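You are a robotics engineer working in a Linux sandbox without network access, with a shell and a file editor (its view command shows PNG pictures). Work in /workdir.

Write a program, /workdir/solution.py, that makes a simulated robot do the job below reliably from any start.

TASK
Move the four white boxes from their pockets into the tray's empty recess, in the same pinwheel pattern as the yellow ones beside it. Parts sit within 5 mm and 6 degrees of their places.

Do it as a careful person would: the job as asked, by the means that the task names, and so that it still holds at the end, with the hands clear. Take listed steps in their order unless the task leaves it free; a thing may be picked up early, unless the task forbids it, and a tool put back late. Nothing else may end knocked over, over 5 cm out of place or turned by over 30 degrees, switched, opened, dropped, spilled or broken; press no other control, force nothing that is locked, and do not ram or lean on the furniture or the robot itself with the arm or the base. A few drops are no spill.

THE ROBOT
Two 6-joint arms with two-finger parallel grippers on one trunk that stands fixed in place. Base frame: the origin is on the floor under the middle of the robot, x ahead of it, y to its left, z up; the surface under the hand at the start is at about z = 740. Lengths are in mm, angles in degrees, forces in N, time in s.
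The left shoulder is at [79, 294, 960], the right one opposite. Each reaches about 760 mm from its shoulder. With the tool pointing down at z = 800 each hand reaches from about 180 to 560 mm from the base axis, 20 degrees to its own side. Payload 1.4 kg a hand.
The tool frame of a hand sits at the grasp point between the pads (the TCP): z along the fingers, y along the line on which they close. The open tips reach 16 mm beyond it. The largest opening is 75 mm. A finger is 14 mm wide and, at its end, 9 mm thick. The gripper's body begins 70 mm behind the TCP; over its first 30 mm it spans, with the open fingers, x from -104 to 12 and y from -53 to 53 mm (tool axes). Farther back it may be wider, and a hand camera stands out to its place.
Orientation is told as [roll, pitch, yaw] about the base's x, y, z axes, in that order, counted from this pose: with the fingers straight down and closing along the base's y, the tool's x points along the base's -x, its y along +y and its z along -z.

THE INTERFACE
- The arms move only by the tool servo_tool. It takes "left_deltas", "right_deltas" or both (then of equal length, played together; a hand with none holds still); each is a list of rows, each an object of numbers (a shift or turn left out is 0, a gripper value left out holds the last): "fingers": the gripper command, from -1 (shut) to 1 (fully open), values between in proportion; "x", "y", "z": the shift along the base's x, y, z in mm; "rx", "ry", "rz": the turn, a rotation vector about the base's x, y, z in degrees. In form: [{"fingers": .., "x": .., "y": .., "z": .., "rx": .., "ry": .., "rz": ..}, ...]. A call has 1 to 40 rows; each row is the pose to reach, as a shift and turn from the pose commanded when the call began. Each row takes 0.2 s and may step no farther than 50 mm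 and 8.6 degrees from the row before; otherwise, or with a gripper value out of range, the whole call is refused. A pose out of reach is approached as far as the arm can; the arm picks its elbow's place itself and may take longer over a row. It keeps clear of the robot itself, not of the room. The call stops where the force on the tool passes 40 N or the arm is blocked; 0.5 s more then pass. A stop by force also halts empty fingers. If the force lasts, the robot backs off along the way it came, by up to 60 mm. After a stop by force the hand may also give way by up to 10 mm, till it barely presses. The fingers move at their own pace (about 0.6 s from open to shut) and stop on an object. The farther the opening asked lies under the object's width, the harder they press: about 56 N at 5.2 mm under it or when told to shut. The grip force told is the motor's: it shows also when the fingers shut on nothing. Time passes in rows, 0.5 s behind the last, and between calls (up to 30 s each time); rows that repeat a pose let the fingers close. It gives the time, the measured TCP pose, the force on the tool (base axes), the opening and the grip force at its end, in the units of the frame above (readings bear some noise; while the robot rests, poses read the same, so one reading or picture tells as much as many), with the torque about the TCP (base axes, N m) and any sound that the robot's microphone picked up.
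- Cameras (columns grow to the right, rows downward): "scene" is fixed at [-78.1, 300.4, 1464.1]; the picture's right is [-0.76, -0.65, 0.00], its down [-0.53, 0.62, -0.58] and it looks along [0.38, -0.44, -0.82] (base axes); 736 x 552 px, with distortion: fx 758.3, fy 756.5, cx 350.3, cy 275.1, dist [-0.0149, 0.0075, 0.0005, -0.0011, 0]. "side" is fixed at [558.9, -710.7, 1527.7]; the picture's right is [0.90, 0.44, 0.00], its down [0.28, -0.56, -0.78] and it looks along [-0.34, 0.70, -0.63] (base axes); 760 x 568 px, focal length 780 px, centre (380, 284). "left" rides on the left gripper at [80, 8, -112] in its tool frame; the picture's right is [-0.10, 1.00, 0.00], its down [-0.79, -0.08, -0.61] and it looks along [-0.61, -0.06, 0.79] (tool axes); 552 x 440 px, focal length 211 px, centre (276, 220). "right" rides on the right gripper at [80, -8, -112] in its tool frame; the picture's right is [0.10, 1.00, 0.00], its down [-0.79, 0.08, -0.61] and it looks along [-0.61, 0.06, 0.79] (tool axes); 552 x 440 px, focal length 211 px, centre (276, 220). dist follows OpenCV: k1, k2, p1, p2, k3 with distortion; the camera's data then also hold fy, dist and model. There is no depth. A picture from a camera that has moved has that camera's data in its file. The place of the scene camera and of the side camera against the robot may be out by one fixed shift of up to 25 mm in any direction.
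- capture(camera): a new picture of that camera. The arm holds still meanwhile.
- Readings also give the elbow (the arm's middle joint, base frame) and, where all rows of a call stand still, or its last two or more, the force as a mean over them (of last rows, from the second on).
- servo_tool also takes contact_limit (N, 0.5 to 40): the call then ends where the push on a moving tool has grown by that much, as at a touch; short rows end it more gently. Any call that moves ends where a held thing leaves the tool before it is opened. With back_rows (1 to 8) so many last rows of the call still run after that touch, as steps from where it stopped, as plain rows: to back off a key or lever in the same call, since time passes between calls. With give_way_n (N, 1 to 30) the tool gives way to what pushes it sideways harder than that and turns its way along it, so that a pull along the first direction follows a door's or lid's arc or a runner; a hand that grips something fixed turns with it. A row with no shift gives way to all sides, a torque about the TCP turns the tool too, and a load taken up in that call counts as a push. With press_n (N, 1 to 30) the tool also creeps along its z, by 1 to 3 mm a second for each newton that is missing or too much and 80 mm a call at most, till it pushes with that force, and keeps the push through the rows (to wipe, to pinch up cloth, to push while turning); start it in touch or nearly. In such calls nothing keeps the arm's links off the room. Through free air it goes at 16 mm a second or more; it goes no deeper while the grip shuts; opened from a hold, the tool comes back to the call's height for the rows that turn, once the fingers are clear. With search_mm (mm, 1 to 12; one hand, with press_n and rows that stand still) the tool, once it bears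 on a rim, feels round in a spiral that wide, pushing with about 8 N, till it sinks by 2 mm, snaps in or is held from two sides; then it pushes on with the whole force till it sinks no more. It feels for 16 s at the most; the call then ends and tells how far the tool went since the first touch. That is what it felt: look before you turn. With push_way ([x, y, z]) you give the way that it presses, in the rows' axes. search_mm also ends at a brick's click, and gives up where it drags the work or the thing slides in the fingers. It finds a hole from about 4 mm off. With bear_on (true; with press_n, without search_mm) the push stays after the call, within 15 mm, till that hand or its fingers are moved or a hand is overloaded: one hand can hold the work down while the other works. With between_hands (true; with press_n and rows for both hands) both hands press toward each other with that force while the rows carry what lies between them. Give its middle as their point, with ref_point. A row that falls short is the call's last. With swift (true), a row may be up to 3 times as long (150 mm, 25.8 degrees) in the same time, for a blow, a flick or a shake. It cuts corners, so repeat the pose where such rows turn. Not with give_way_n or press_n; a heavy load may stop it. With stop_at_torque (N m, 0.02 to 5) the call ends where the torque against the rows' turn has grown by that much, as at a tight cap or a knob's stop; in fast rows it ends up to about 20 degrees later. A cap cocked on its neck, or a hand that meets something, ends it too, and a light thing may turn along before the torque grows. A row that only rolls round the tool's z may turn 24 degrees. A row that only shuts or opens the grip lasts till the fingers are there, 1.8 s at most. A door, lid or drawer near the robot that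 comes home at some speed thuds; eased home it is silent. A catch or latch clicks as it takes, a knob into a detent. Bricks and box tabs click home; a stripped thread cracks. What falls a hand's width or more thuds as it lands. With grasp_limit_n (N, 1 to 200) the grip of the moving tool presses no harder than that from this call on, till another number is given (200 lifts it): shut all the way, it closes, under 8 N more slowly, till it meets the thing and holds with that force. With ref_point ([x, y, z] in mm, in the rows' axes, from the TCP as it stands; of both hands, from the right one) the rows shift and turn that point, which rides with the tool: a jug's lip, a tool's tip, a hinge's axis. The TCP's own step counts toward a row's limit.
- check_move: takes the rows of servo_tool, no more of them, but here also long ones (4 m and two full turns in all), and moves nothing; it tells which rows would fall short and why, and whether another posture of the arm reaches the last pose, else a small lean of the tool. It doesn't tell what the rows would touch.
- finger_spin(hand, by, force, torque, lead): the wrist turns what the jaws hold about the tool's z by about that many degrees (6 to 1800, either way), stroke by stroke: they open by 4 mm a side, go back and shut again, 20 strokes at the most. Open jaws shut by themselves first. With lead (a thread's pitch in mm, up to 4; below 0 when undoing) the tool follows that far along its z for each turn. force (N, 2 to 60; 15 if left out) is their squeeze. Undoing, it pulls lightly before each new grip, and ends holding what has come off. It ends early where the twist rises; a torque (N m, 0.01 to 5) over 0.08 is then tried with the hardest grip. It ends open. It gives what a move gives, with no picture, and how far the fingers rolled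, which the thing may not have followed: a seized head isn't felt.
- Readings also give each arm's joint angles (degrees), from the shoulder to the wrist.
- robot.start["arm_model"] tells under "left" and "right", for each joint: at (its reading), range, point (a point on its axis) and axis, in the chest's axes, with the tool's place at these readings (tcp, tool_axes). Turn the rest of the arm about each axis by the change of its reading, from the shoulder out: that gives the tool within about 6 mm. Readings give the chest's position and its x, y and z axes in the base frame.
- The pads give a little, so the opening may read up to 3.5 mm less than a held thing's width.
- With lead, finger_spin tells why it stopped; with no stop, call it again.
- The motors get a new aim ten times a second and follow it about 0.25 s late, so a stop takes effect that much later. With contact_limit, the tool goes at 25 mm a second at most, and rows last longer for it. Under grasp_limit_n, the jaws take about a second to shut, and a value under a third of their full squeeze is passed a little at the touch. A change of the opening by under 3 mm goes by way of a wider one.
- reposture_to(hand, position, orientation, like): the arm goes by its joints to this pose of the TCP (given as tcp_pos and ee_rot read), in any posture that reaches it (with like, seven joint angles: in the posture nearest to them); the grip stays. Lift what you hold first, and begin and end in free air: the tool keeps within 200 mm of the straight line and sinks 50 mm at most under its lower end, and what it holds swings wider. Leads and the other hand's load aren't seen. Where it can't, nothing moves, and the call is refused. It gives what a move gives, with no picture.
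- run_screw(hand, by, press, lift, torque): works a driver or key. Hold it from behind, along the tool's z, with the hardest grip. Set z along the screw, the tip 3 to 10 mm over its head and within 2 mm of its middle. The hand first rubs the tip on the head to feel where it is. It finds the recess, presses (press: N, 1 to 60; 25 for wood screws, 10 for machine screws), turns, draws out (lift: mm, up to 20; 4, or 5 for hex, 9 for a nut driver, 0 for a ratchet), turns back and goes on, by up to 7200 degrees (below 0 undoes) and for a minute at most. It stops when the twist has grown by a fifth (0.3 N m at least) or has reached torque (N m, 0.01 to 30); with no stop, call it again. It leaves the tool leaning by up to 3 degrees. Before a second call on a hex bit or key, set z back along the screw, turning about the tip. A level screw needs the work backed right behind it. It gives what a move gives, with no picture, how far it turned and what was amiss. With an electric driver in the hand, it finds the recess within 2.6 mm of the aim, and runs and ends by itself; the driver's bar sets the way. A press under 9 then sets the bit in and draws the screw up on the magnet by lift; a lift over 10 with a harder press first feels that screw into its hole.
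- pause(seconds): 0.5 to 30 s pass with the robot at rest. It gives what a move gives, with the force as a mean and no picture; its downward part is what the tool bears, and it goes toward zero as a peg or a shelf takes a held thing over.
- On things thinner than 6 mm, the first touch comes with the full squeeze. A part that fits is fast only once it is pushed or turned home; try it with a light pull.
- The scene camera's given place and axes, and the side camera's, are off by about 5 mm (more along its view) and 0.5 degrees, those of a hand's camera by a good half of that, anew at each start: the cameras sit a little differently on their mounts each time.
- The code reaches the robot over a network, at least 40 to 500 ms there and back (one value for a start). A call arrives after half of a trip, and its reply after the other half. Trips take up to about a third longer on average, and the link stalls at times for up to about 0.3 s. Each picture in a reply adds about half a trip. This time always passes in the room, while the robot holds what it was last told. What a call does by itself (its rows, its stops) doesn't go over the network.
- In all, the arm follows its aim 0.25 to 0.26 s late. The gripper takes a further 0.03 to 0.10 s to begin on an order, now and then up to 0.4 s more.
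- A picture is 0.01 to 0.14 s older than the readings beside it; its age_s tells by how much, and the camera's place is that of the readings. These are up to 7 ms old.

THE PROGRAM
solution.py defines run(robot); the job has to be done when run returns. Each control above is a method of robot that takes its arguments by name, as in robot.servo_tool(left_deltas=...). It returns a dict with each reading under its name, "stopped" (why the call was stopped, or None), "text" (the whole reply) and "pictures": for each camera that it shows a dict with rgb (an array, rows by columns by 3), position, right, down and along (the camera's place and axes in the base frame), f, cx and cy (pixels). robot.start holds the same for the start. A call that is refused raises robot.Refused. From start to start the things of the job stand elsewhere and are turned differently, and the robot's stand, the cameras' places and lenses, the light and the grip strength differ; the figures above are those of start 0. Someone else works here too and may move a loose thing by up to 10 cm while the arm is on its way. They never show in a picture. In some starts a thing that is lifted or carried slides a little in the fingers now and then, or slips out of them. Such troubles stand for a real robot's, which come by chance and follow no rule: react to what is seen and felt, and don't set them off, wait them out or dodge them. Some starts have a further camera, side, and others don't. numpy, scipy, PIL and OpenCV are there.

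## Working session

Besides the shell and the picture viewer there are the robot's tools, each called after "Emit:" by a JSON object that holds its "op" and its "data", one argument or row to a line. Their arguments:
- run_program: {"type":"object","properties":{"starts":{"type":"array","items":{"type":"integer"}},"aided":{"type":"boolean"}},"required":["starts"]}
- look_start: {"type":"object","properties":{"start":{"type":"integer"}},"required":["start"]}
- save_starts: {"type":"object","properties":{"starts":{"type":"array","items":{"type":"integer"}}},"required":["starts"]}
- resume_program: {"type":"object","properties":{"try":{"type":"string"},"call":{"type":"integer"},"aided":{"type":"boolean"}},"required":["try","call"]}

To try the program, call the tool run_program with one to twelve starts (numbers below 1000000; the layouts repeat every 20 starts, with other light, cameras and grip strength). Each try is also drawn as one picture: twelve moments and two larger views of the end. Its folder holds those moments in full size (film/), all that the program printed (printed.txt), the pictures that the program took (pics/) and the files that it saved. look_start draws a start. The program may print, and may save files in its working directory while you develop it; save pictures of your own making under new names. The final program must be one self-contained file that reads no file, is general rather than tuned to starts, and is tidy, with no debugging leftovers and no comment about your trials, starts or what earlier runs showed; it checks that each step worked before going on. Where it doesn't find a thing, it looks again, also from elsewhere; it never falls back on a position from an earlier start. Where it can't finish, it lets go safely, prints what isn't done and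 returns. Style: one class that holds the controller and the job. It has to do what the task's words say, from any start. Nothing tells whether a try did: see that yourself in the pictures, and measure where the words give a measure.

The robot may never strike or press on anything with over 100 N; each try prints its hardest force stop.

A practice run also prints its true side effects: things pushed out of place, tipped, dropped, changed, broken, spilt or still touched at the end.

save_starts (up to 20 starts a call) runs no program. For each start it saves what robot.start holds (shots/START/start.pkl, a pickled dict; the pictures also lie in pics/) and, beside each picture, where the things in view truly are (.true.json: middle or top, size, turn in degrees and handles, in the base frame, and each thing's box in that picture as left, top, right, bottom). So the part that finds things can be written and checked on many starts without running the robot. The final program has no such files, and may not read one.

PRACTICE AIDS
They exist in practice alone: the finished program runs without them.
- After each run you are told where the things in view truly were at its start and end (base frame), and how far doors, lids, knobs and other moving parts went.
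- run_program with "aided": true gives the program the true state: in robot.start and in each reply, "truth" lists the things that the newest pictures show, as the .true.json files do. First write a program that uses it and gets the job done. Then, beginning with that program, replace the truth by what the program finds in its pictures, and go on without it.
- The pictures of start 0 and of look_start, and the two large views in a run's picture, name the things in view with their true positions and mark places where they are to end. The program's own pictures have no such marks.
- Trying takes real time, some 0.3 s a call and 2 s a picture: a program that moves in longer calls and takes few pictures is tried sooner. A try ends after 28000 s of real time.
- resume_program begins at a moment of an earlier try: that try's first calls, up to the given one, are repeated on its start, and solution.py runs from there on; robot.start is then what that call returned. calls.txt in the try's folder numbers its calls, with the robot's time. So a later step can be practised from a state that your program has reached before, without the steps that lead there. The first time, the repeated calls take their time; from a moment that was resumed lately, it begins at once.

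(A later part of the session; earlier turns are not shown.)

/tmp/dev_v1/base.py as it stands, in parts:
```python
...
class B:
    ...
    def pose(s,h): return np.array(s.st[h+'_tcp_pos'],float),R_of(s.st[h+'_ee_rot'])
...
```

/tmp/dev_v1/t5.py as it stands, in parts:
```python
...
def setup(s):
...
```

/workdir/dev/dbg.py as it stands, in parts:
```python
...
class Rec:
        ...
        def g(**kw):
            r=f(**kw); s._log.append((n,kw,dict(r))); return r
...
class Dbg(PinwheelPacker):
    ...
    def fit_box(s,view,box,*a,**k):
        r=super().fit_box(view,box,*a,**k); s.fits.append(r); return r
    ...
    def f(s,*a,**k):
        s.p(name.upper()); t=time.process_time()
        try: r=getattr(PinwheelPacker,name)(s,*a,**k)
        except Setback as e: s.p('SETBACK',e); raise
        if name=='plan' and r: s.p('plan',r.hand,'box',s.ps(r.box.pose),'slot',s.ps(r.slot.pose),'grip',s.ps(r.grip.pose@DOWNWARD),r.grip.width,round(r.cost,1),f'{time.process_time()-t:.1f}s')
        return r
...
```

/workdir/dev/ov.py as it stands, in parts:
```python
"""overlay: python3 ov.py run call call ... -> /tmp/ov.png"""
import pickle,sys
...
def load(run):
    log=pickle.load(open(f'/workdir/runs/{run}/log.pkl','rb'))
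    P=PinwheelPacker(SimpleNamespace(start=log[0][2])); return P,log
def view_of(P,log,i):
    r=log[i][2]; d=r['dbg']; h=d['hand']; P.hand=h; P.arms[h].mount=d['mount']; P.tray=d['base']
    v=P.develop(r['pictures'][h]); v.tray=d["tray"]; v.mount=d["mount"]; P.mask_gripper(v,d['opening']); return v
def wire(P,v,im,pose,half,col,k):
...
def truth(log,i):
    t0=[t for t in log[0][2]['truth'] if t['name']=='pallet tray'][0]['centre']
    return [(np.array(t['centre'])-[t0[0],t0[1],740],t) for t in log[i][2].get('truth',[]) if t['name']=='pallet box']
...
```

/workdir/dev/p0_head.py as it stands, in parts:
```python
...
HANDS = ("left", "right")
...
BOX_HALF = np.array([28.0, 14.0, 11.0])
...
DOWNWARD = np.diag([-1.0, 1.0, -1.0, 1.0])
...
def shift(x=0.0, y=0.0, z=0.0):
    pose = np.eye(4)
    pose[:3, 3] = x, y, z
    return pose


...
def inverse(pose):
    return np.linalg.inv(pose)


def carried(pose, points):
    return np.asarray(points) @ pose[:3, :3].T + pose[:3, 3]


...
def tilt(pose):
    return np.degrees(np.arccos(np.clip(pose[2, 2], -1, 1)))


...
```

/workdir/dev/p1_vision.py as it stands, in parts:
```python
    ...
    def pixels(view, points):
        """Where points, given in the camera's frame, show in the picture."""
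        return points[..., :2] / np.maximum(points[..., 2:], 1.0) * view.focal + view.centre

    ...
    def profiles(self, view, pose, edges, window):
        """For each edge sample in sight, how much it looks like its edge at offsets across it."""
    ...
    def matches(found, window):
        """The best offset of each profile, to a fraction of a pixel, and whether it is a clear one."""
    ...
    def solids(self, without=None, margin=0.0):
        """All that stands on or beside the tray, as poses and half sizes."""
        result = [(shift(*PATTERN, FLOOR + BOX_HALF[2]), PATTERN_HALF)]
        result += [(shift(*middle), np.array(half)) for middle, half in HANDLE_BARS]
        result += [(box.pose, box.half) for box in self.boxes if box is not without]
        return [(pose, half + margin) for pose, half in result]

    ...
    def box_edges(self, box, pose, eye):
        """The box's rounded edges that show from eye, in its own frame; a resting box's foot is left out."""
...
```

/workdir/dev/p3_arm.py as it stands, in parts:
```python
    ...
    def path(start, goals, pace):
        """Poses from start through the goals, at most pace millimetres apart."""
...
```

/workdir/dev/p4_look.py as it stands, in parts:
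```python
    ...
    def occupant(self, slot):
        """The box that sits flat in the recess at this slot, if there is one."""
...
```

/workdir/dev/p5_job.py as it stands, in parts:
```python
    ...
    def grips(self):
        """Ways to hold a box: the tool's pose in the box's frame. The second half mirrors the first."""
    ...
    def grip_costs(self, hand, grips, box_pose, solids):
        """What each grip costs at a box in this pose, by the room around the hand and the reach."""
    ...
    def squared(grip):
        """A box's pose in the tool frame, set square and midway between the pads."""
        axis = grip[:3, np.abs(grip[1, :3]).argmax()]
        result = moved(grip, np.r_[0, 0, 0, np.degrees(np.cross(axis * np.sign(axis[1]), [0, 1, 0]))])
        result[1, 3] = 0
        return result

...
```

```bash
cd /workdir/runs; grep -nE "held|box|SLID|SETB|plan|RELE" 005_start0/trace.txt | cut -d: -f2- | cut -c1-120 | head -120
```

```text
  3 plan left box [-73.8 -52.2 18.0 -0.0 -0.3 0.2] slot [ 26.2 -78.5 18.0 0.0 0.0 90.0] grip [ 0.0 4.2 15.3 0.0 -15.0 -9
  6 box [-73.0 -53.0 17.7 -0.3 0.1 0.1] 0.84 67 true [-72 -52 18] -90.0 0
  8 box [-73.2 -53.0 17.7 -0.6 0.2 -0.3] 0.75 60 true [-72 -52 18] -90.0 0
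  9 box [-73.2 -53.2 17.6 -0.7 0.1 -0.1] 0.74 59 true [-72 -52 18] -90.0 0
 11 box [-73.0 -51.9 17.9 -0.6 -0.0 -0.0] 0.89 71 true [-72 -52 18] -90.0 0
 13 box [-73.5 -52.4 18.0 0.6 0.2 -0.6] 0.87 40 true [-72 -52 19] -90.0 0
 16 held [ 29.9 -83.5 62.2 -1.2 -1.0 88.9] 0.99 72 true [ 27 -84 63] -1.0 2
 16 SLID [-3.0 0.0 3.4 -0.0 -1.8 -0.0]
 18 held [ 32.7 -77.0 49.2 -0.3 -0.5 90.2] 0.94 68 true [ 30 -78 51] 0.0 1
 20 held [ 27.6 -74.4 42.4 0.5 -0.5 90.2] 0.82 59 true [ 25 -75 44] 0.0 2
 22 held [ 30.4 -76.2 32.4 -0.1 0.1 90.2] 0.90 65 true [ 28 -77 34] 0.0 1
 24 held [ 29.6 -76.9 18.3 0.0 0.3 89.8] 0.93 43 true [ 26 -77 20] 0.0 1
 24 RELEASE
 27 box [ 27.4 -77.3 18.5 -1.8 0.3 89.5] 0.95 76 true [ 27 -77 18] -1.0 0
 27 plan left box [-73.6 0.1 18.1 -0.1 -0.4 0.4] slot [ 40.8 -35.5 18.0 0.0 0.0 0.0] grip [ 0.0 4.2 15.3 0.0 -15.0 -90.0
 29 box [-72.7 -1.6 17.6 -0.0 -0.7 1.1] 0.82 66 true [-72 0 18] -90.0 0
 31 box [-72.9 -1.9 17.4 -0.4 0.0 0.7] 0.88 70 true [-72 0 18] -90.0 0
 32 box [-72.9 -1.8 17.5 -0.3 0.3 0.4] 0.90 72 true [-72 0 18] -90.0 0
 34 box [-72.4 -0.9 18.0 -0.4 0.0 -0.9] 0.78 62 true [-72 0 18] -90.0 0
 36 box [-72.9 -1.1 18.1 0.6 0.4 -0.3] 0.93 41 true [-72 0 19] -90.0 0
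 39 held [ 40.2 -39.2 54.4 -1.0 0.7 -0.9] 0.87 66 true [ 39 -36 57] -91.0 1
 39 SLID [-2.0 0.0 6.5 -0.0 -1.0 -0.0]
 41 held [ 46.2 -33.2 50.8 -0.9 -0.3 -0.2] 0.85 64 true [ 45 -30 53] -90.0 0
 43 held [ 43.4 -29.0 47.4 -0.5 -0.1 0.0] 0.89 67 true [ 43 -26 49] -90.0 1
 45 held [ 45.0 -28.7 30.5 0.6 -0.2 0.6] 0.91 68 true [ 44 -25 33] -89.0 2
 47 held [ 41.1 -34.2 27.0 0.7 0.3 0.1] 0.89 67 true [ 40 -31 29] -90.0 2
 49 held [ 43.2 -38.1 26.6 -0.2 0.1 0.0] 0.83 63 true [ 42 -35 29] -90.0 1
 51 held [ 45.4 -39.8 18.9 -0.3 -0.2 -0.1] 0.85 35 true [ 45 -37 22] -90.0 1
 51 RELEASE
 54 box [ 44.5 -37.0 17.9 -0.8 0.0 0.1] 1.00 68 true [ 44 -36 18] -90.0 0
 54 plan left box [ -81.8 -198.9 11.1 0.1 0.7 154.9] slot [ 83.8 -50.0 18.0 0.0 0.0 -90.0] grip [ -0.0 -4.2 15.3 0.0 -15
 56 SETBACK the box is not where it was
 59 plan left box [ -36.3 -206.8 11.3 -0.2 0.4 155.3] slot [ 83.8 -50.0 18.0 0.0 0.0 -90.0] grip [ -0.0 -4.2 15.3 0.0 -1
 61 box [ -35.0 -207.5 12.0 0.1 0.2 154.1] 0.94 79 true [ -35 -205 11] -116.0 0
 63 box [ -34.6 -207.5 13.0 0.9 0.2 153.4] 0.85 69 true [ -35 -205 11] -116.0 0
 65 box [ -35.0 -208.4 12.3 1.5 -0.4 152.3] 0.88 71 true [ -35 -205 11] -116.0 0
 66 box [ -34.9 -208.4 12.5 1.5 -0.4 152.2] 0.83 69 true [ -35 -205 11] -116.0 0
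 68 box [ -34.2 -210.9 11.9 2.4 0.1 153.0] 0.77 62 true [ -35 -205 11] -116.0 0
 70 box [ -33.9 -212.1 11.6 2.1 -0.2 152.7] 0.82 65 true [ -35 -205 11] -116.0 0
 72 SETBACK the box is not where it was
 75 plan left box [-73.7 52.5 18.2 0.1 -0.4 0.2] slot [ 83.8 -50.0 18.0 0.0 0.0 -90.0] grip [ -0.0 -4.2 15.3 0.0 -15.0 9
 77 box [ -72.7 51.4 17.8 0.3 0.0 -179.3] 0.82 66 true [-72 52 18] -90.0 0
 79 box [ -72.5 51.6 18.3 0.5 -0.7 -179.7] 0.91 73 true [-72 52 18] -90.0 0
 80 box [ -72.5 51.5 18.3 0.5 -0.7 -179.7] 0.90 72 true [-72 52 18] -90.0 0
 82 box [ -72.2 52.2 18.6 1.3 0.3 -179.5] 0.93 74 true [-72 52 18] -90.0 0
 84 box [ -73.2 51.6 17.9 0.7 -0.1 -179.3] 0.94 44 true [-73 52 19] -90.0 0
 87 held [ 86.9 -58.2 59.7 -1.6 1.2 -90.8] 0.86 63 true [ 87 -58 59] -1.0 3
 89 held [ 90.4 -54.9 45.0 -0.2 0.6 -90.1] 0.86 63 true [ 90 -55 44] 0.0 1
 91 held [ 91.9 -52.4 43.1 0.4 0.1 -89.8] 0.95 69 true [ 91 -52 43] 0.0 1
 93 held [ 93.7 -53.2 37.4 0.6 -0.6 -89.7] 0.88 64 true [ 93 -53 37] 0.0 1
 95 held [ 91.7 -51.0 24.7 -1.1 0.1 -90.0] 1.00 54 true [ 90 -51 26] 0.0 2
 95 SLID [-2.5 0.0 1.7 -0.0 0.2 0.0]
 97 held [ 83.2 -49.3 21.1 -0.4 0.0 -90.3] 0.96 43 true [ 81 -49 22] 0.0 1
 99 held [ 83.4 -51.4 23.1 0.4 0.4 -89.7] 0.96 43 true [ 82 -51 24] 1.0 0
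101 held [ 83.1 -52.8 25.9 0.7 -0.1 -89.9] 1.00 56 true [ 81 -53 27] 0.0 0
103 held [ 83.0 -52.9 27.6 0.8 -0.1 -90.0] 0.96 55 true [ 81 -53 28] 0.0 0
105 held [ 82.8 -53.5 29.2 0.6 0.0 -90.2] 0.98 55 true [ 81 -53 30] 0.0 0
107 held [ 83.3 -54.4 21.0 -0.3 -0.1 -90.1] 1.00 45 true [ 81 -54 22] 0.0 1
109 held [ 83.5 -54.6 17.6 -0.3 -0.4 -90.0] 0.91 30 true [ 81 -54 19] 0.0 1
109 RELEASE
113 box [ 82.8 -56.4 18.4 1.5 -0.1 -90.2] 0.95 59 true [ 82 -56 18] 0.0 0
113 plan left box [ -34.3 -207.5 11.3 -0.3 0.4 154.1] slot [ 69.2 -93.0 18.0 0.0 0.0 180.0] grip [ 18.5 -0.0 15.3 0.0 -1
116 box [ -36.6 -205.1 10.5 -0.2 1.2 154.1] 0.96 72 true [ -35 -205 11] -116.0 0
118 box [ -36.4 -205.1 10.6 -0.7 1.3 154.2] 0.96 72 true [ -35 -205 11] -116.0 0
120 box [ -38.1 -205.6 10.7 -0.4 1.7 154.2] 0.96 81 true [ -35 -205 11] -116.0 0
121 box [ -36.4 -205.2 10.7 0.0 1.7 154.4] 0.98 82 true [ -35 -205 11] -116.0 0
123 box [ -38.0 -205.7 10.7 -0.6 1.1 154.5] 0.99 83 true [ -35 -205 11] -116.0 0
125 box [ -36.4 -205.4 10.0 -0.3 0.0 154.7] 0.96 81 true [ -35 -205 11] -116.0 0
127 box [ -33.6 -204.9 9.5 -0.5 -0.8 155.0] 0.94 79 true [ -35 -205 11] -116.0 0
129 box [ -33.5 -205.0 9.2 -0.2 -1.2 155.2] 0.95 80 true [ -35 -205 11] -116.0 0
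131 box [ -33.3 -204.8 9.2 -0.2 -0.9 155.3] 0.92 77 true [ -35 -205 11] -116.0 0
133 box [ -33.8 -204.3 10.8 0.3 0.3 155.7] 0.76 25 true [ -35 -205 11] -116.0 0
134 SETBACK the box slipped out of the fingers
135 mv l 8 [ 15.9 -8.1 126.3 1.2 4.8 24.9] -> [ -50.2 -196.4 46.2 -0.1 -15.2 -24.9] F [-0.3 0.7 0.0] op 0.2 stopped in r
135 SETBACK the arm stopped: stopped in row 1 (left hand): the held thing left the tool; the commanded pose is now the m
138 plan left box [ -37.0 -205.2 11.3 -0.3 0.4 154.9] slot [ 69.2 -93.0 18.0 0.0 0.0 180.0] grip [ 18.5 -0.0 15.3 0.0 -1
141 box [ -40.2 -205.5 11.7 0.5 -0.1 153.2] 0.89 67 true [ -37 -203 11] -115.0 0
143 box [ -39.1 -203.9 11.1 0.1 1.5 154.3] 0.98 82 true [ -37 -203 11] -115.0 0
145 box [ -37.2 -203.4 11.0 0.3 1.9 154.5] 0.98 82 true [ -37 -203 11] -115.0 0
146 box [ -37.0 -203.4 10.8 0.1 1.5 154.5] 0.95 80 true [ -37 -203 11] -115.0 0
148 box [ -36.8 -203.4 10.8 0.2 1.6 154.4] 0.98 82 true [ -37 -203 11] -115.0 0
150 box [ -37.0 -203.7 11.1 -0.0 1.2 154.5] 0.98 82 true [ -37 -203 11] -115.0 0
152 box [ -36.1 -203.8 11.0 0.0 1.5 154.6] 1.00 84 true [ -37 -203 11] -115.0 0
154 box [ -39.2 -204.0 10.8 -0.0 0.8 154.4] 0.98 82 true [ -37 -203 11] -115.0 0
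156 box [ -39.9 -203.6 10.9 -0.2 0.7 154.8] 0.91 29 true [ -37 -203 11] -115.0 0
159 held [ 84.2 -113.0 57.8 0.7 0.7 179.8] 0.92 48 true [ 81 -113 60] -90.0 2
159 SLID [-1.5 0.0 11.8 -0.0 0.2 0.0]
161 held [ 72.8 -103.8 41.0 -0.3 -0.2 179.4] 0.91 48 true [ 71 -105 45] -90.0 3
163 held [ 73.2 -102.1 43.4 -0.3 -0.2 179.9] 0.90 47 true [ 71 -103 47] -89.0 4
165 held [ 78.9 -104.2 36.4 0.3 0.9 -179.7] 0.90 47 true [ 76 -106 41] -89.0 3
167 held [ 76.5 -102.4 28.9 0.3 0.4 179.9] 0.93 37 true [ 74 -104 34] -89.0 3
169 held [ 71.4 -93.1 25.5 0.2 0.5 -179.6] 0.85 23 true [ 67 -95 30] -89.0 3
171 held [ 71.0 -91.9 26.9 0.4 0.7 -179.7] 0.83 24 true [ 67 -94 32] -89.0 3
173 held [ 69.9 -91.5 27.9 0.2 0.3 180.0] 0.89 25 true [ 66 -93 32] -89.0 3
175 held [ 70.2 -90.2 28.2 0.2 0.2 -179.9] 0.83 24 true [ 66 -92 33] -89.0 3
177 held [ 68.9 -89.6 30.5 0.5 0.3 -179.7] 0.81 25 true [ 65 -91 35] -89.0 3
179 held [ 71.9 -88.6 20.9 -0.2 0.8 -179.9] 0.79 19 true [ 68 -91 25] -89.0 2
181 held [ 72.5 -88.4 19.1 -0.2 0.9 -179.9] 0.79 19 true [ 68 -91 24] -89.0 2
181 RELEASE
185 box [ 69.5 -90.0 17.2 -0.1 1.5 179.8] 0.97 57 true [ 70 -91 18] -90.0 0
```

```bash
cd /workdir/runs; cut -c1-140 005_start6/trace.txt | head -50
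```

```text
  1 mv l 14 [-48.0 246.1 24.3 -0.2 0.2 -0.0] -> [-236.9 403.3 239.6 0.2 0.2 -1.1] F [-0.1 -0.1 -1.1] op 74.8  t 8.3
  1 SURVEY
  2 mv r 11 [ 62.4 145.5 -77.4 -0.3 -0.0 1.1] -> [-101.9 -36.8 169.1 0.5 0.1 -0.0] F [-1.0 -0.3 -0.5] op 75.1  t 11.2
  3 look 0.69 306 tool [-112.7 -46.5 170.4 -0.6 -1.5 -1.9] err [-10.6 -9.9 1.3 -1.1 -1.6 -1.9]
  3 new [-71.4 -52.3 18.1 -0.1 -0.3 0.6] 0.95 76 true [-72 -52 18] -90.0 0
  3 new [-71.6 0.0 18.2 0.2 -0.4 0.3] 0.99 86 true [-72 0 18] -90.0 0
  3 new [-71.4 52.5 18.2 0.3 -0.1 0.7] 1.00 87 true [-72 52 18] -90.0 0
  3 new [-142.9 -81.4 11.1 -0.2 0.0 89.6] 0.88 66 true [-143 -81 11] 179.0 0
  3 PLAN
  3 plan right box [-71.4 -52.3 18.1 -0.1 -0.3 0.6] slot [ 26.2 -78.5 18.0 0.0 0.0 90.0] grip [ 0.0 4.2 15.4 0.0 -20.0 -90.0] 56.0 0.4 3.1s
  3 PICK
  4 mv r 18 [ 41.5 -9.1 -99.0 15.2 -14.0 91.7] -> [-69.5 -57.4 76.1 -2.0 -16.9 90.9] F [-0.2 -0.2 0.4] op 75.1  t 26.7
  5 mv r 3 [0 0 0 0 0 0] -> [-69.4 -57.4 76.1 -2.0 -16.9 90.9] F [-0.2 0.5 -0.1] op 75.1  t 28.0
  6 look 0.82 213 tool [-72.4 -60.9 77.0 -0.3 -16.8 90.5] err [-13.5 -13.4 2.2 -1.3 0.0 -1.8]
  6 box [ -72.0 -51.6 18.5 -1.5 -0.1 -179.9] 0.97 78 true [-72 -52 18] -90.0 0
  7 mv r 5 [ 0.3 5.1 -22.0 3.2 0.4 -0.3] -> [-70.4 -56.2 55.2 -0.2 -20.1 90.7] F [0.5 0.1 1.3] op 75.1  t 32.6
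  8 look 0.75 145 tool [-70.8 -56.3 54.5 -0.1 -20.1 90.7] err [-13.8 -13.6 1.5 -1.3 0.1 -1.8]
  8 box [ -72.3 -51.5 18.4 -1.8 -0.3 -179.7] 0.97 78 true [-72 -52 18] -90.0 0
  9 look 0.77 148 tool [-70.6 -56.4 54.6 -0.1 -20.1 90.7] err [-13.7 -13.7 1.6 -1.3 0.1 -1.7]
  9 box [ -72.3 -51.4 18.4 -1.8 -0.3 -179.8] 0.97 78 true [-72 -52 18] -90.0 0
 10 mv r 5 [ -1.7 0.7 -20.7 -0.1 0.1 -0.4] -> [-72.8 -56.4 33.8 -0.2 -20.2 90.6] F [ 0.1 -0.3 0.5] op 75.1  t 35.5
 11 look 0.79 125 tool [-73.3 -56.3 32.5 -0.7 -20.3 90.6] err [-14.1 -13.7 0.3 -1.2 -0.3 -2.0]
 11 box [ -73.0 -50.8 17.8 0.4 0.1 -179.9] 1.00 80 true [-72 -52 18] -90.0 0
 12 mv r 3 [0 0 0 0 0 0] -> [-73.7 -56.6 32.3 -0.5 -20.3 90.1] F [-0.9 0.0 0.7] op 54.7  t 37.7
 13 look 0.78 123 tool [-74.1 -56.5 32.0 -0.6 -20.2 90.0] err [-14.6 -13.5 0.0 -1.3 -0.4 -2.0]
 13 box [ -73.4 -51.0 17.6 0.2 -0.0 -179.5] 1.00 48 true [-72 -52 18] -90.0 0
 14 mv r 5 [ 0.0 0.0 20.0 0.0 0.0 0.0] -> [-77.8 -58.7 42.7 0.4 -19.8 89.7] F [-0.2 0.6 -1.2] op 54.7  t 39.8
 14 PLACE
 15 mv r 18 [101.4 -15.2 29.7 0.2 -0.8 -89.9] -> [ 25.1 -73.9 77.9 -1.3 -22.4 0.8] F [ 0.0 0.4 -0.9] op 54.7  t 44.1
 16 look 0.76 130 tool [ 27.5 -65.1 79.1 0.0 -23.3 0.5] err [-12.3 -4.6 1.2 0.0 -1.3 -1.9]
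 16 held [ 33.6 -65.1 64.3 -2.6 -0.0 90.5] 0.95 70 true [ 32 -65 65] -180.0 3
 17 mv r 5 [ -3.9 -10.9 -16.0 -0.1 2.6 -0.5] -> [ 23.6 -74.9 62.5 -0.4 -20.8 -0.1] F [ 0.3 1.0 -0.7] op 54.7  t 48.1
 18 look 0.72 118 tool [ 23.8 -74.4 62.8 -1.0 -20.7 -0.0] err [-12.1 -4.1 1.5 -0.5 -1.2 -1.9]
 18 held [ 29.4 -74.7 48.1 0.2 0.9 89.6] 0.99 73 true [ 28 -75 48] 180.0 1
 19 mv r 5 [ -0.7 -1.6 -19.1 0.9 -0.2 0.4] -> [ 23.6 -76.8 46.2 -0.0 -21.0 -0.0] F [-0.4 0.4 -0.1] op 54.7  t 50.1
 20 look 0.72 129 tool [ 23.9 -77.0 46.6 -0.0 -20.9 -0.1] err [-11.8 -4.3 1.9 -0.6 -1.1 -2.0]
 20 held [ 28.9 -77.1 32.6 -1.4 0.1 89.9] 0.86 63 true [ 28 -77 32] 180.0 1
 21 mv r 4 [ 0.3 0.6 -16.0 0.0 1.4 0.1] -> [ 26.5 -76.1 34.1 0.3 -20.2 -0.2] F [ 0.6 0.8 -0.4] op 54.7  t 52.0
 22 look 0.74 140 tool [ 26.7 -76.4 33.7 0.2 -20.1 -0.2] err [-11.6 -4.6 1.5 -0.6 -1.0 -2.1]
 22 held [ 31.5 -76.3 18.7 -0.3 -0.3 89.8] 0.78 39 true [ 30 -76 19] 180.0 1
 22 RELEASE
 23 mv r 3 [0 0 0 0 0 0] -> [ 26.3 -76.3 31.8 0.2 -20.1 -0.2] F [1.0 0.0 0.3] op 72.8  t 54.8
 24 mv r 7 [ 0.0 0.0 32.0 -0.0 0.0 -0.0] -> [ 22.3 -78.7 54.6 -0.1 -19.1 -0.3] F [-0.5 0.2 -0.2] op 72.8  t 56.8
 25 look 0.75 143 tool [ 22.0 -78.7 54.7 -0.1 -19.0 -0.2] err [-11.9 -4.6 1.6 -0.7 -1.0 -2.1]
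 25 box [ 31.0 -76.2 18.6 -0.7 -0.5 89.2] 0.85 68 true [ 30 -76 18] 180.0 0
 25 SURVEY
 25 PLAN
 25 SETBACK no way to take a box to the next slot
 25 SURVEY
 25 PLAN
```

```bash
cd /workdir/dev; cat > zoom.py <<'E'
from ov import *
P,log=load(sys.argv[1]); k=6; ims=[]
for i in map(int,sys.argv[2:]):
    v=view_of(P,log,i); r=log[i][2]; (pose,sh,n),half,held=r['fits'][-1]
    P.boxes=[SimpleNamespace(pose=p,half=h) for p,h,_ in r['dbg']['boxes']]
    b=min(P.boxes,key=lambda b:np.linalg.norm(b.pose[:3,3]-pose[:3,3])); b.pose=pose; P.held=b if held else None
    rgb=r['pictures'][P.hand]['rgb'][...,::-1]
    c=P.pixels(v,(v.tray@pose)[:3,3]).astype(int); 
    lo,hi=np.percentile(rgb[c[1]-35:c[1]+35,c[0]-45:c[0]+45],(2,99))
    im=cv2.resize(((rgb-lo)*255/(hi-lo)).clip(0,255).astype(np.uint8),None,fx=k,fy=k,interpolation=cv2.INTER_CUBIC)
    T=v.tray@pose; f=P.profiles(v,T,P.box_edges(b,pose,inverse(T)[:3,3]),2); off,cl=P.matches(f,2)
    pt=lambda u:tuple((((u+.5)*k-.5)*16).astype(int).tolist())
    for u,a,o,q in zip(f.spot,f.across,off,cl):
        cv2.circle(im,pt(u),16,(0,0,255),-1,cv2.LINE_AA,4)
    im=im[max(0,c[1]-45)*k:,max(0,c[0]-52)*k:][:85*k,:104*k].copy(); cv2.putText(im,str(i),(5,20),0,.7,(0,255,255),2); ims.append(im)
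if len(ims)%2: ims.append(ims[0]*0)
cv2.imwrite('/tmp/ov.png',np.vstack([np.hstack(ims[j:j+2]) for j in range(0,len(ims),2)]))
E
python3 zoom.py 005_start0 16 43 161 167
```

```text
(no output)
```

View /tmp/ov.png

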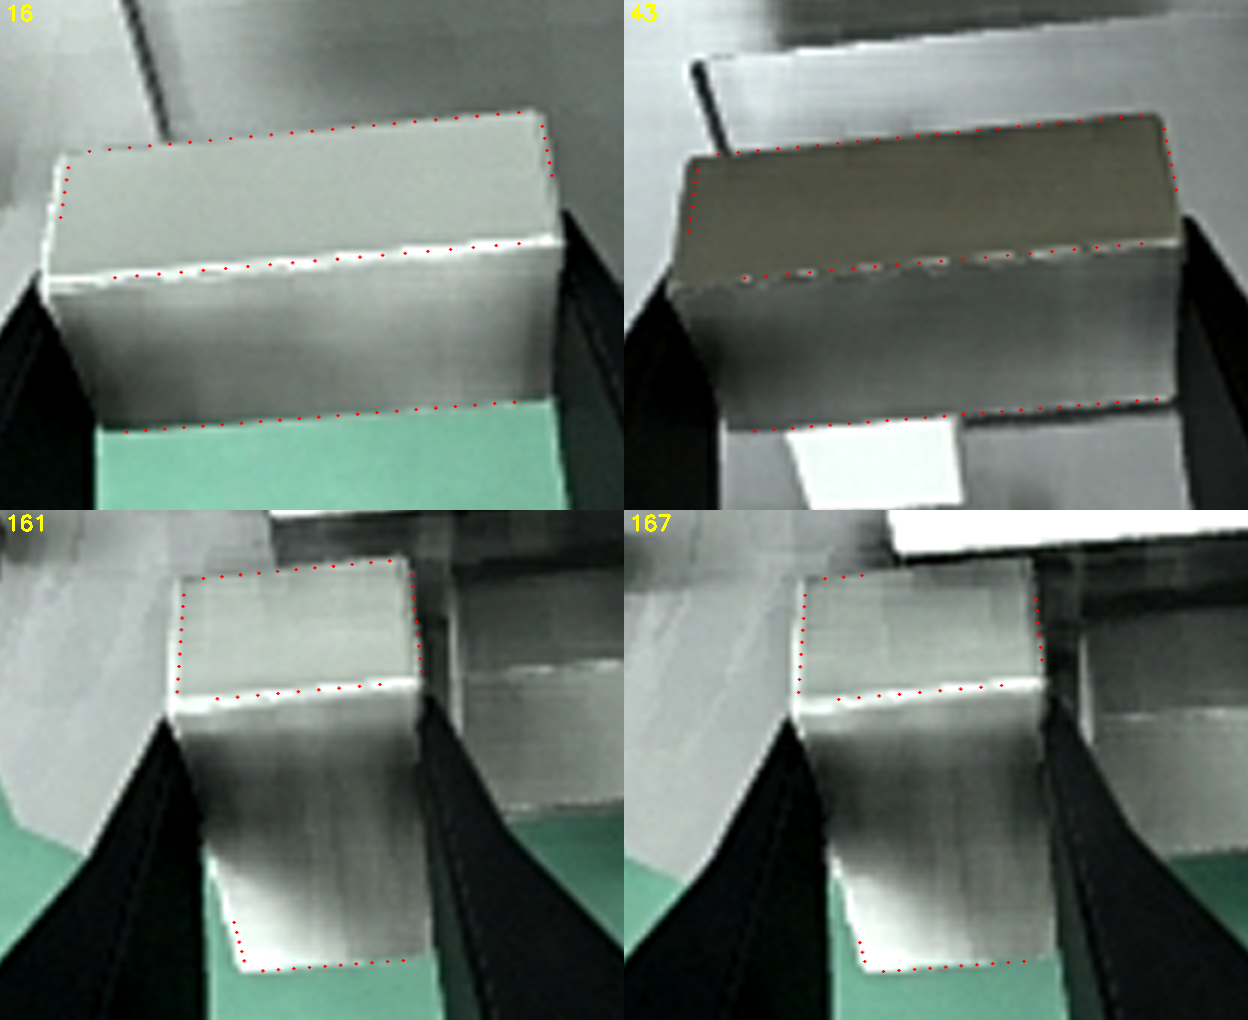

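```bash
cd /workdir/dev; cat > t7.py <<'E'
"""held-box fit error against truth, free fit"""
import ov, core
from ov import *
import os
def frames(runs,want_held=True):
    for run in runs:
        P,log=load(run); trays=pickle.load(open(f'/tmp/{run}.tray','rb')) if os.path.exists(f'/tmp/{run}.tray') else {}
        for i,(n,kw,r) in enumerate(log):
            if 'dbg' not in r or not r.get('fits') or r['fits'][-1][2]!=want_held or not r.get('truth'): continue
            v=view_of(P,log,i); v.tray=trays.get(i,v.tray)
            old=r['dbg']['tray']; pose=inverse(v.tray)@old@r['fits'][-1][0][0]
            P.boxes=[SimpleNamespace(pose=p,half=h) for p,h,_ in r['dbg']['boxes']]
            if not P.boxes: continue
            b=min(P.boxes,key=lambda b:np.linalg.norm(b.pose[:3,3]-pose[:3,3])); b.pose=pose; P.held=b if want_held else None
            T=[x for x in truth(log,i)]
            if not T: continue
            w,t=min(T,key=lambda w:np.linalg.norm(w[0]-pose[:3,3]))
            if np.linalg.norm(w-pose[:3,3])>12: continue
            yield run,i,P,v,b,w,t,r['dbg']
if __name__=='__main__':
  E=[]
  for run,i,P,v,b,w,t,d in frames(sys.argv[1:]):
    tool=inverse(v.mount@v.tray); g=P.squared(inverse(tool)@b.pose); g[:3,3]=carried(inverse(tool),w); prior=tool@g; pivot=inverse(g)@shift(*g[:3,3])
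    eye=inverse(v.tray)[:3,3]; ray=(w-eye)/np.linalg.norm(w-eye); out=[]
    for spread in ([4,1.5,4,.5,3,.5],):
        trials=[P.fit_box(v,b,prior,spread,(3,2,1.5),pivot,shift(*ray*k)@prior) for k in (-3,0,3)]
        f=max(trials,key=lambda f:f.count); e=f.pose[:3,3]-w; gg=inverse(tool)@f.pose
        out+=[e@ray,np.linalg.norm(e-ray*(e@ray)),gg[1,3]]
    E.append(out+[d['opening']]); print(run[4:],i,'w%d'%d['opening'],np.array(out),f'{f.share:.2f}',f.count,f'tilt {tilt(f.pose):.1f}',t['tilt'],np.array([(x.pose[:3,3]-w)@ray for x in trials])) if i%4==1 else 0
  E=np.array(E)
  for m in (E[:,-1]>40,E[:,-1]<40): print(m.sum(),E[m].mean(0),E[m].std(0))
E
python3 t7.py 004_start0 005_start0 005_start6 005_start9 005_start3
```

```text
start0 17 w54 [ 1.27  1.31 -0.99] 0.89 64 tilt 1.7 3 [1.27 1.4  1.42]
start0 21 w54 [ 1.59  1.26 -0.05] 0.97 69 tilt 0.7 1 [1.59 1.63 1.57]
start0 49 w26 [ 0.94  1.15 -0.48] 0.98 53 tilt 1.4 1 [0.98 0.94 0.94]
start0 53 w26 [ 1.89  0.59 -0.48] 0.87 47 tilt 0.4 1 [1.89 1.89 1.87]
start0 77 w54 [ 0.9   0.84 -0.4 ] 0.99 71 tilt 1.3 2 [0.9  0.9  0.91]
start0 81 w54 [ 0.77  1.29 -0.39] 0.94 68 tilt 0.5 1 [0.77 0.79 0.79]
start0 85 w54 [ 0.63  0.99 -0.39] 0.97 70 tilt 1.3 1 [0.63 0.62 0.63]
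start0 89 w54 [ 1.69  0.93 -0.24] 0.96 70 tilt 0.5 1 [1.69 1.69 1.72]
start0 93 w54 [-2.94  0.37 -1.04] 0.79 58 tilt 2.7 3 [-2.94  0.89  0.92]
start0 121 w54 [-0.77  0.45 -0.29] 0.97 71 tilt 5.8 5 [-0.87 -0.77 -0.78]
start0 125 w54 [2.04 0.37 0.19] 0.96 70 tilt 5.6 5 [1.8  2.04 2.05]
start0 129 w54 [-0.02  0.41 -0.26] 0.99 73 tilt 5.7 4 [-0.02 -0.04  0.11]
start0 133 w54 [2.79 0.35 0.19] 0.99 70 tilt 5.2 4 [-0.23  2.79  2.79]
start0 137 w54 [2.19 0.22 0.22] 0.87 47 tilt 5.1 4 [2.11 2.19 2.18]
start0 141 w54 [ 2.39  0.65 -0.01] 0.93 53 tilt 5.7 4 [2.61 2.39 1.49]
start0 145 w54 [1.83 0.6  0.15] 0.89 51 tilt 6.0 5 [1.87 1.83 1.74]
start0 149 w54 [-3.82  0.51  0.79] 0.92 66 tilt 5.0 4 [-3.86 -3.82 -3.6 ]
start0 153 w54 [ 1.13  0.86 -0.44] 0.94 68 tilt 5.7 4 [-5.92  1.13  2.41]
start0 157 w54 [2.22 0.23 0.19] 1.00 71 tilt 6.8 5 [2.22 2.21 2.2 ]
start0 161 w54 [1.34 0.48 0.2 ] 0.87 48 tilt 5.0 4 [1.36 1.34 1.05]
start0 165 w54 [2.05 0.44 0.09] 0.89 48 tilt 4.6 4 [2.05 2.03 1.58]
start0 169 w54 [2.14 0.65 0.05] 0.84 46 tilt 4.8 4 [2.14 2.13 1.13]
start0 41 w54 [ 1.06  0.9  -0.49] 0.97 73 tilt 0.8 0 [1.06 1.06 1.05]
start0 45 w54 [-3.07  0.43 -0.87] 0.93 68 tilt 2.2 2 [-3.07 -2.98  0.39]
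start0 49 w54 [ 0.45  0.62 -0.39] 0.89 67 tilt 0.3 1 [0.45 0.41 0.42]
start0 89 w54 [1.9  1.2  0.04] 0.99 72 tilt 0.9 1 [-0.69  1.43  1.9 ]
start0 93 w54 [1.84 0.79 0.06] 0.93 68 tilt 0.9 1 [1.53 1.51 1.84]
start0 97 w54 [1.65 0.71 0.  ] 0.98 54 tilt 1.8 1 [ 1.65 -0.6  -0.53]
start0 101 w54 [ 1.31  0.66 -0.02] 0.98 54 tilt 0.6 0 [1.31 1.31 1.32]
start0 105 w54 [ 1.15  0.74 -0.03] 0.98 56 tilt 0.7 0 [1.15 0.91 0.87]
start0 109 w54 [-0.47  0.26  0.59] 0.82 37 tilt 1.1 1 [-0.47 -0.28 -0.2 ]
start0 161 w26 [-0.32  1.92 -0.49] 0.94 46 tilt 1.5 3 [-0.32 -0.37 -0.61]
start0 165 w26 [ 1.18  2.12 -0.57] 0.92 45 tilt 0.5 3 [1.16 1.18 1.22]
start0 169 w26 [ 0.2   1.71 -0.37] 0.97 32 tilt 1.3 3 [0.2  0.36 0.87]
start0 173 w26 [ 2.84  1.35 -1.27] 0.94 29 tilt 0.6 3 [2.84 2.96 2.86]
start0 177 w26 [-0.05  1.52 -0.25] 0.94 32 tilt 1.5 3 [-0.05 -0.05 -0.  ]
start0 181 w26 [ 0.84  1.2  -2.23] 0.91 20 tilt 0.8 2 [0.84 0.89 0.89]
93 [ 0.81  0.65 -0.08 54.63] [1.35 0.31 0.33 0.16]
25 [ 0.57  1.21 -0.31 26.76] [0.73 0.59 0.67 0.12]
```

```bash
cd /workdir/dev; cat > t8.py <<'E'
from ov import *
for run in sys.argv[1:]:
    P,log=load(run); last=None; line=[]
    for i,(n,kw,r) in enumerate(log):
        if 'dbg' not in r or not r.get('fits') or not r.get('truth'): continue
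        d=r['dbg']; pose,held=r['fits'][-1][0][0],r['fits'][-1][2]
        if not held and not (abs(d['opening']-54.7)<1.2 or abs(d['opening']-26.7)<1.2): continue
        if not truth(log,i): continue
        w,t=min(truth(log,i),key=lambda w:np.linalg.norm(w[0]-pose[:3,3])); tool=inverse(d['mount']@d['tray']); g=carried(inverse(tool),w)
        if not held: print(' '.join(line)); line=[f'{run[4:]} {i} w{d["opening"]:.0f} lean {tilt(tool@DOWNWARD):.0f}']
        if len(line)<7: line.append('(%.1f %.1f %.1f)'%tuple(g))
    print(' '.join(line))
E
python3 t8.py 004_start0 005_start0 005_start6 005_start9 005_start3; cd ../runs;  sed -n '/^132/,/^139/p;/^155/,/^160/p' 005_start0/trace.txt | cut -c1-150
```

```text
start0 14 w55 lean 15 (-0.3 -0.1 13.6) (0.2 -0.3 14.5) (0.6 -0.4 14.0) (0.4 0.2 14.2) (0.1 -0.1 14.0)
start0 46 w27 lean 15 (0.5 -0.4 13.8) (0.8 -0.7 14.4) (0.7 -0.7 14.3) (0.3 -0.2 14.0) (0.3 0.1 14.0)
start0 74 w54 lean 15 (1.6 -0.3 12.8) (1.1 -1.0 13.9) (1.3 -0.9 14.1) (1.5 -1.1 14.0) (1.0 -0.2 13.9) (1.4 -0.1 14.1)
start0 116 w56 lean 16 (1.9 -0.2 15.7) (-2.5 1.2 19.2) (-2.9 0.7 19.2) (-2.4 0.7 19.4) (-2.7 1.2 19.3) (-2.5 1.2 19.1)

start0 13 w54 lean 15 (-0.3 0.8 13.6) (-0.2 -0.5 16.2) (-0.4 -0.8 15.1) (-0.5 -0.4 15.4) (-0.5 -0.7 15.2) (0.3 -0.2 15.0)
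start0 36 w55 lean 15 (-1.0 0.1 13.1) (-1.4 -0.9 17.8) (-1.0 -1.0 17.5) (-1.0 -0.3 17.8) (-0.8 -0.7 17.4) (-1.0 -0.9 17.8)
start0 84 w54 lean 15 (-1.1 -0.2 15.8) (-0.9 0.2 17.0) (-0.5 0.0 17.2) (-0.8 0.5 16.8) (-0.7 0.2 16.8) (-1.1 -0.3 16.3)
start0 133 w27 lean 15 (-12.9 -1.1 18.3)
start0 156 w27 lean 15 (-16.5 1.7 18.3) (-12.8 -0.1 26.5) (-14.7 -1.1 25.2) (-14.1 -0.9 25.5) (-13.7 -1.8 24.0) (-14.3 -1.9 23.8)

start6 13 w55 lean 20 (1.8 -1.1 14.5) (1.8 0.1 14.6) (1.9 -0.4 15.4) (1.8 -0.2 14.9) (2.2 -0.0 14.9)

start9 15 w27 lean 15 (0.4 -0.6 12.7) (0.1 0.5 13.4) (0.1 -0.2 13.5) (0.0 -0.2 13.4) (0.3 0.0 13.3)
start9 37 w55 lean 15 (-0.6 0.2 16.0) (-1.8 0.6 15.8) (-1.7 0.0 16.7) (-2.0 -0.1 16.4) (-1.2 -0.5 15.8) (-1.8 -0.4 16.2)

start3 15 w27 lean 15 (0.5 1.9 12.9) (1.8 0.2 22.6) (1.1 0.5 22.4) (2.1 0.5 21.5) (2.7 0.3 22.2) (2.7 0.5 21.9)
start3 39 w55 lean 15 (-0.3 0.3 16.2) (-0.9 0.6 15.6) (-0.6 0.4 15.4) (-0.2 0.5 14.8) (-0.4 0.9 15.2) (-0.7 0.4 15.2)
start3 67 w55 lean 20 (2.4 0.6 16.8) (2.5 0.0 22.3) (3.3 0.4 21.9) (3.4 -0.4 21.6) (2.7 -0.0 22.1) (3.3 -0.3 21.6)
132 mv l 3 [0 0 0 0 0 0] -> [ -50.0 -196.8 25.8 -0.1 -14.9 -25.0] F [ 0.7 0.0 -0.5] op 26.7  t 268.6
133 look 0.64 63 tool [ -50.1 -197.0 25.9 0.0 -14.9 -25.0] err [-0.3 7.2 -6.0 1.2 3.1 0.2]
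133 box [ -33.8 -204.3 10.8 0.3 0.3 155.7] 0.76 25 true [ -35 -205 11] -116.0 0
134 mv l 5 [ 0.0 0.0 20.0 0.0 0.0 0.0] -> [ -50.3 -195.5 43.7 0.0 -14.9 -24.9] F [ 0.3 -1.2 -1.1] op 0.2  t 272.7
134 SETBACK the box slipped out of the fingers
134 SURVEY
135 mv l 8 [ 15.9 -8.1 126.3 1.2 4.8 24.9] -> [ -50.2 -196.4 46.2 -0.1 -15.2 -24.9] F [-0.3 0.7 0.0] op 0.2 stopped in row 1 (left hand): the held thi
135 SETBACK the arm stopped: stopped in row 1 (left hand): the held thing left the tool; the commanded pose is now the measured one
135 SURVEY
136 mv l 8 [ 15.8 -7.2 123.8 1.4 5.1 24.9] -> [ -35.2 -204.3 169.4 1.3 -9.9 -0.6] F [0.3 0.7 0.3] op 0.2  t 276.4
137 mv l 3 [0 0 0 0 0 0] -> [ -35.1 -204.3 167.9 1.3 -9.9 -0.6] F [ 0.4 -0.6 -0.2] op 75.1  t 278.3
138 look 0.61 227 tool [ -41.9 -208.2 174.1 0.4 -11.5 -1.1] err [-7.2 3.6 0.2 0.3 1.4 -0.4]
138 new [ -37.0 -205.2 11.3 -0.3 0.4 154.9] 0.98 91 true [ -37 -203 11] -115.0 0
138 PLAN
138 plan left box [ -37.0 -205.2 11.3 -0.3 0.4 154.9] slot [ 69.2 -93.0 18.0 0.0 0.0 180.0] grip [ 18.5 -0.0 15.3 0.0 -15.0 180.0] 28.0 4.6 0.8s
138 PICK
139 mv l 7 [ -11.4 11.3 -109.8 -1.3 -3.3 -24.2] -> [ -52.0 -193.4 71.9 -0.0 -15.2 -24.4] F [0.2 0.3 4.7] op 75.1  t 288.2
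155 mv l 3 [0 0 0 0 0 0] -> [ -56.3 -195.4 25.0 0.9 -14.6 -25.9] F [ 0.5 -0.6 -0.5] op 26.7  t 317.1
156 look 0.57 61 tool [ -56.4 -195.6 24.8 1.0 -14.7 -26.0] err [-8.0 6.7 -4.2 0.5 0.7 -0.6]
156 box [ -39.9 -203.6 10.9 -0.2 0.7 154.8] 0.91 29 true [ -37 -203 11] -115.0 0
157 mv l 5 [ 0.0 0.0 20.0 0.0 0.0 -0.0] -> [ -58.1 -193.2 40.6 1.2 -14.3 -26.1] F [-0.1 0.2 -0.7] op 26.7  t 320.8
157 PLACE
158 mv l 11 [118.3 85.1 31.5 -1.1 0.6 25.8] -> [ 58.4 -106.4 80.3 0.2 -14.7 -0.2] F [-1.1 -0.4 -0.2] op 26.7  t 324.1
159 look 0.77 99 tool [ 61.4 -112.4 82.7 -0.7 -14.9 -0.0] err [-5.2 0.6 -1.8 -0.4 0.5 -0.7]
159 held [ 84.2 -113.0 57.8 0.7 0.7 179.8] 0.92 48 true [ 81 -113 60] -90.0 2
159 SLID [-1.5 0.0 11.8 -0.0 0.2 0.0]
160 mv l 4 [-8.6 9.4 -9.5 0.8 0.7 0.2] -> [ 51.3 -104.1 67.5 0.1 -13.9 -0.0] F [ 1.2 -0.1 -0.2] op 26.7  t 329.0
```

```bash
cd /workdir/runs; grep -n -m1 SETBACK 005_start9/trace.txt; awk '/SETBACK/{c++} c<2' 005_start9/trace.txt | tail -22 | cut -c1-150;  awk '/SETBACK/{c++} c<1' 005_start3/trace.txt | grep -A5 RELEASE | cut -c1-150
```

```text
107: 60 SETBACK the box is not where it was
 57 mv r 7 [ 0.0 0.0 32.0 -0.0 0.0 -0.0] -> [ 44.2 -42.8 59.3 -0.0 -15.2 89.9] F [ 0.3 -0.4 -1.3] op 72.9  t 110.8
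 58 look 0.75 184 tool [ 44.9 -43.9 58.8 -0.1 -15.4 89.9] err [ 2.5 -1.1 4.7 0.6 -4.8 -2.7]
 58 box [ 45.9 -37.2 18.5 1.0 0.0 -0.4] 1.00 60 true [ 46 -37 18] -90.0 0
 58 SURVEY
 58 PLAN
 58 plan right box [-150.5 81.4 11.0 0.2 -0.5 84.0] slot [ 83.8 -50.0 18.0 0.0 0.0 -90.0] grip [ -0.0 -4.2 15.3 0.0 -15.0 90.0] 56.0 0.0 1.0s
 58 PICK
 59 mv r 18 [-191.4 137.7 5.5 -0.2 0.4 -95.8] -> [-153.0 81.2 68.1 6.2 -18.8 -7.5] F [-0.2 -0.3 -0.2] op 72.9  t 116.8
 60 look 0.11 33 tool [-153.0 81.2 68.1 6.2 -18.8 -7.5] err [ 2.5 -1.1 4.7 0.6 -4.8 -2.7]
 60 NOBOX [-150.5 81.4 11.0 -0.2 0.5 -96.0] 0.00 0 true [-150 81 11] -6.0 0
 60 SETBACK the box is not where it was
 60 SURVEY
 61 mv r 8 [ 2.5 0.0 101.9 -3.8 19.5 6.4] -> [-149.7 81.0 169.2 -0.1 -0.4 -0.3] F [-0.3 -0.9 -0.1] op 72.9  t 123.6
 62 mv r 3 [0 0 0 0 0 0] -> [-149.6 81.0 169.1 -0.1 -0.4 -0.3] F [-0.9 -0.9 0.2] op 72.9  t 124.9
 63 look 0.74 236 tool [-149.1 102.1 163.5 1.7 0.3 0.2] err [ 4.3 19.9 -0.9 2.5 -4.2 -2.4]
 63 new [-150.5 81.7 10.8 -0.0 -0.1 84.2] 1.00 84 true [-150 81 11] -6.0 0
 63 PLAN
 63 plan right box [-150.5 81.7 10.8 -0.0 -0.1 84.2] slot [ 83.8 -50.0 18.0 0.0 0.0 -90.0] grip [ -0.0 -4.2 15.3 0.0 -15.0 90.0] 56.0 0.0 1.2s
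 63 PICK
 64 mv r 8 [ -6.7 -19.6 -99.3 -3.4 -15.0 -6.1] -> [-155.4 85.0 68.1 0.5 -13.7 -6.4] F [0.8 0.1 0.1] op 72.9  t 134.7
 65 look 0.43 103 tool [-149.8 85.6 72.6 0.3 -11.5 -7.1] err [ 9.9 20.1 3.6 2.6 -2.1 -3.1]
 65 NOBOX [-150.5 81.7 10.8 0.0 0.1 -95.8] 0.00 0 true [-150 81 11] -6.0 0
 26 RELEASE
 27 mv r 3 [0 0 0 0 0 0] -> [ 32.4 -78.2 40.5 -0.3 -15.0 90.0] F [-0.5 0.0 -0.3] op 44.5  t 61.0
 28 mv r 7 [ 0.0 0.0 32.0 -0.0 0.0 -0.0] -> [ 29.2 -80.6 60.5 0.9 -14.2 89.7] F [-0.2 -0.6 0.3] op 44.5  t 63.2
 29 look 0.68 147 tool [ 29.3 -80.6 59.7 1.0 -14.2 89.7] err [11.2 0.4 -0.0 -0.2 0.0 6.3]
 29 box [ 30.2 -76.6 18.7 0.3 -0.9 89.9] 1.00 80 true [ 30 -77 18] 0.0 0
 29 SURVEY
--
 54 RELEASE
 55 mv r 2 [-0.1 1.3 0.0 -0.0 0.0 0.0] -> [ 43.9 -39.4 33.9 -0.3 -12.0 90.1] F [0.4 0.5 0.4] op 54.8  t 103.8
 56 mv r 3 [0 0 0 0 0 0] -> [ 44.8 -40.9 34.0 -0.6 -11.6 90.1] F [ 0.0 -1.2 -0.2] op 72.5  t 105.4
 57 mv r 7 [ 0.0 0.0 32.0 0.0 -0.0 0.0] -> [ 41.1 -43.4 56.6 0.2 -10.8 90.0] F [ 0.4 -0.4 -1.2] op 72.5  t 107.6
 58 look 0.80 147 tool [ 41.6 -44.3 56.1 0.2 -10.9 90.1] err [10.4 -0.5 -1.2 -0.0 0.5 6.3]
 58 box [ 43.9 -36.8 18.5 1.4 0.2 0.1] 1.00 59 true [ 44 -37 18] -90.0 0
--
 90 RELEASE
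 91 mv r 3 [ 7.7 0.4 5.0 0.0 -0.0 0.0] -> [ 77.9 -54.6 41.2 -0.3 -20.0 0.2] F [-1.4 -0.3 -0.6] op 54.7  t 159.1
 92 mv r 3 [0 0 0 0 0 0] -> [ 77.5 -54.6 40.9 -0.5 -19.9 0.2] F [-0.5 0.0 0.2] op 72.6  t 160.7
 93 mv r 7 [ 0.0 0.0 32.0 -0.0 0.0 -0.0] -> [ 75.9 -55.5 64.5 -1.0 -19.2 0.3] F [1.0 1.2 0.3] op 72.6  t 162.9
 94 look 0.78 121 tool [ 75.1 -55.1 64.0 -0.7 -19.6 0.2] err [ 5.0 -1.3 -1.7 -1.9 0.2 6.1]
 94 box [ 82.6 -53.0 18.8 2.2 0.4 -89.7] 0.89 54 true [ 82 -53 18] -180.0 0
```

```bash
cd /workdir/dev; python3 ov.py 005_start9 60 65 full x x; python3 - <<'E'
from ov import *
from t5 import setup
for run,i,s in (('005_start6',25,6),('005_start3',94,3)):
    Q,_=setup(s); P,log=load(run); v=view_of(P,log,i); d=log[i][2]['dbg']; P.slots=Q.slots
    P.boxes=[SimpleNamespace(pose=p,half=h) for p,h,_ in d['boxes']]
    f=log[i][2]['fits'][-1][0][0]; min(P.boxes,key=lambda b:np.linalg.norm(b.pose[:3,3]-f[:3,3])).pose=f
    print([P.occupant(s) is not None for s in P.slots],[b.pose[:3,3] for b in P.boxes])
    g=P.grips(); slot=[s for s in P.slots if P.occupant(s) is None][0]
    for h in HANDS:
        c=P.grip_costs(h,g,slot.pose,P.solids()); print(h,np.isfinite(c).sum())
        c=P.grip_costs(h,g,slot.pose,P.solids()[:7]+[(s.pose,BOX_HALF) for s in P.slots if P.occupant(s)]); print(h,np.isfinite(c).sum())
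E
```

```text
[True, False, False, False] [array([ 31. , -76.2,  18.6]), array([-71.6,   0. ,  18.2]), array([-71.4,  52.5,  18.2]), array([-142.9,  -81.4,   11.1])]
left 0
left 0
right 3
right 8
[True, True, True, False] [array([ 30.2, -76.6,  18.7]), array([ 43.9, -36.8,  18.5]), array([ 82.6, -53. ,  18.8]), array([-73.4,  53.1,  18.3])]
left 0
left 3
right 0
right 8
```

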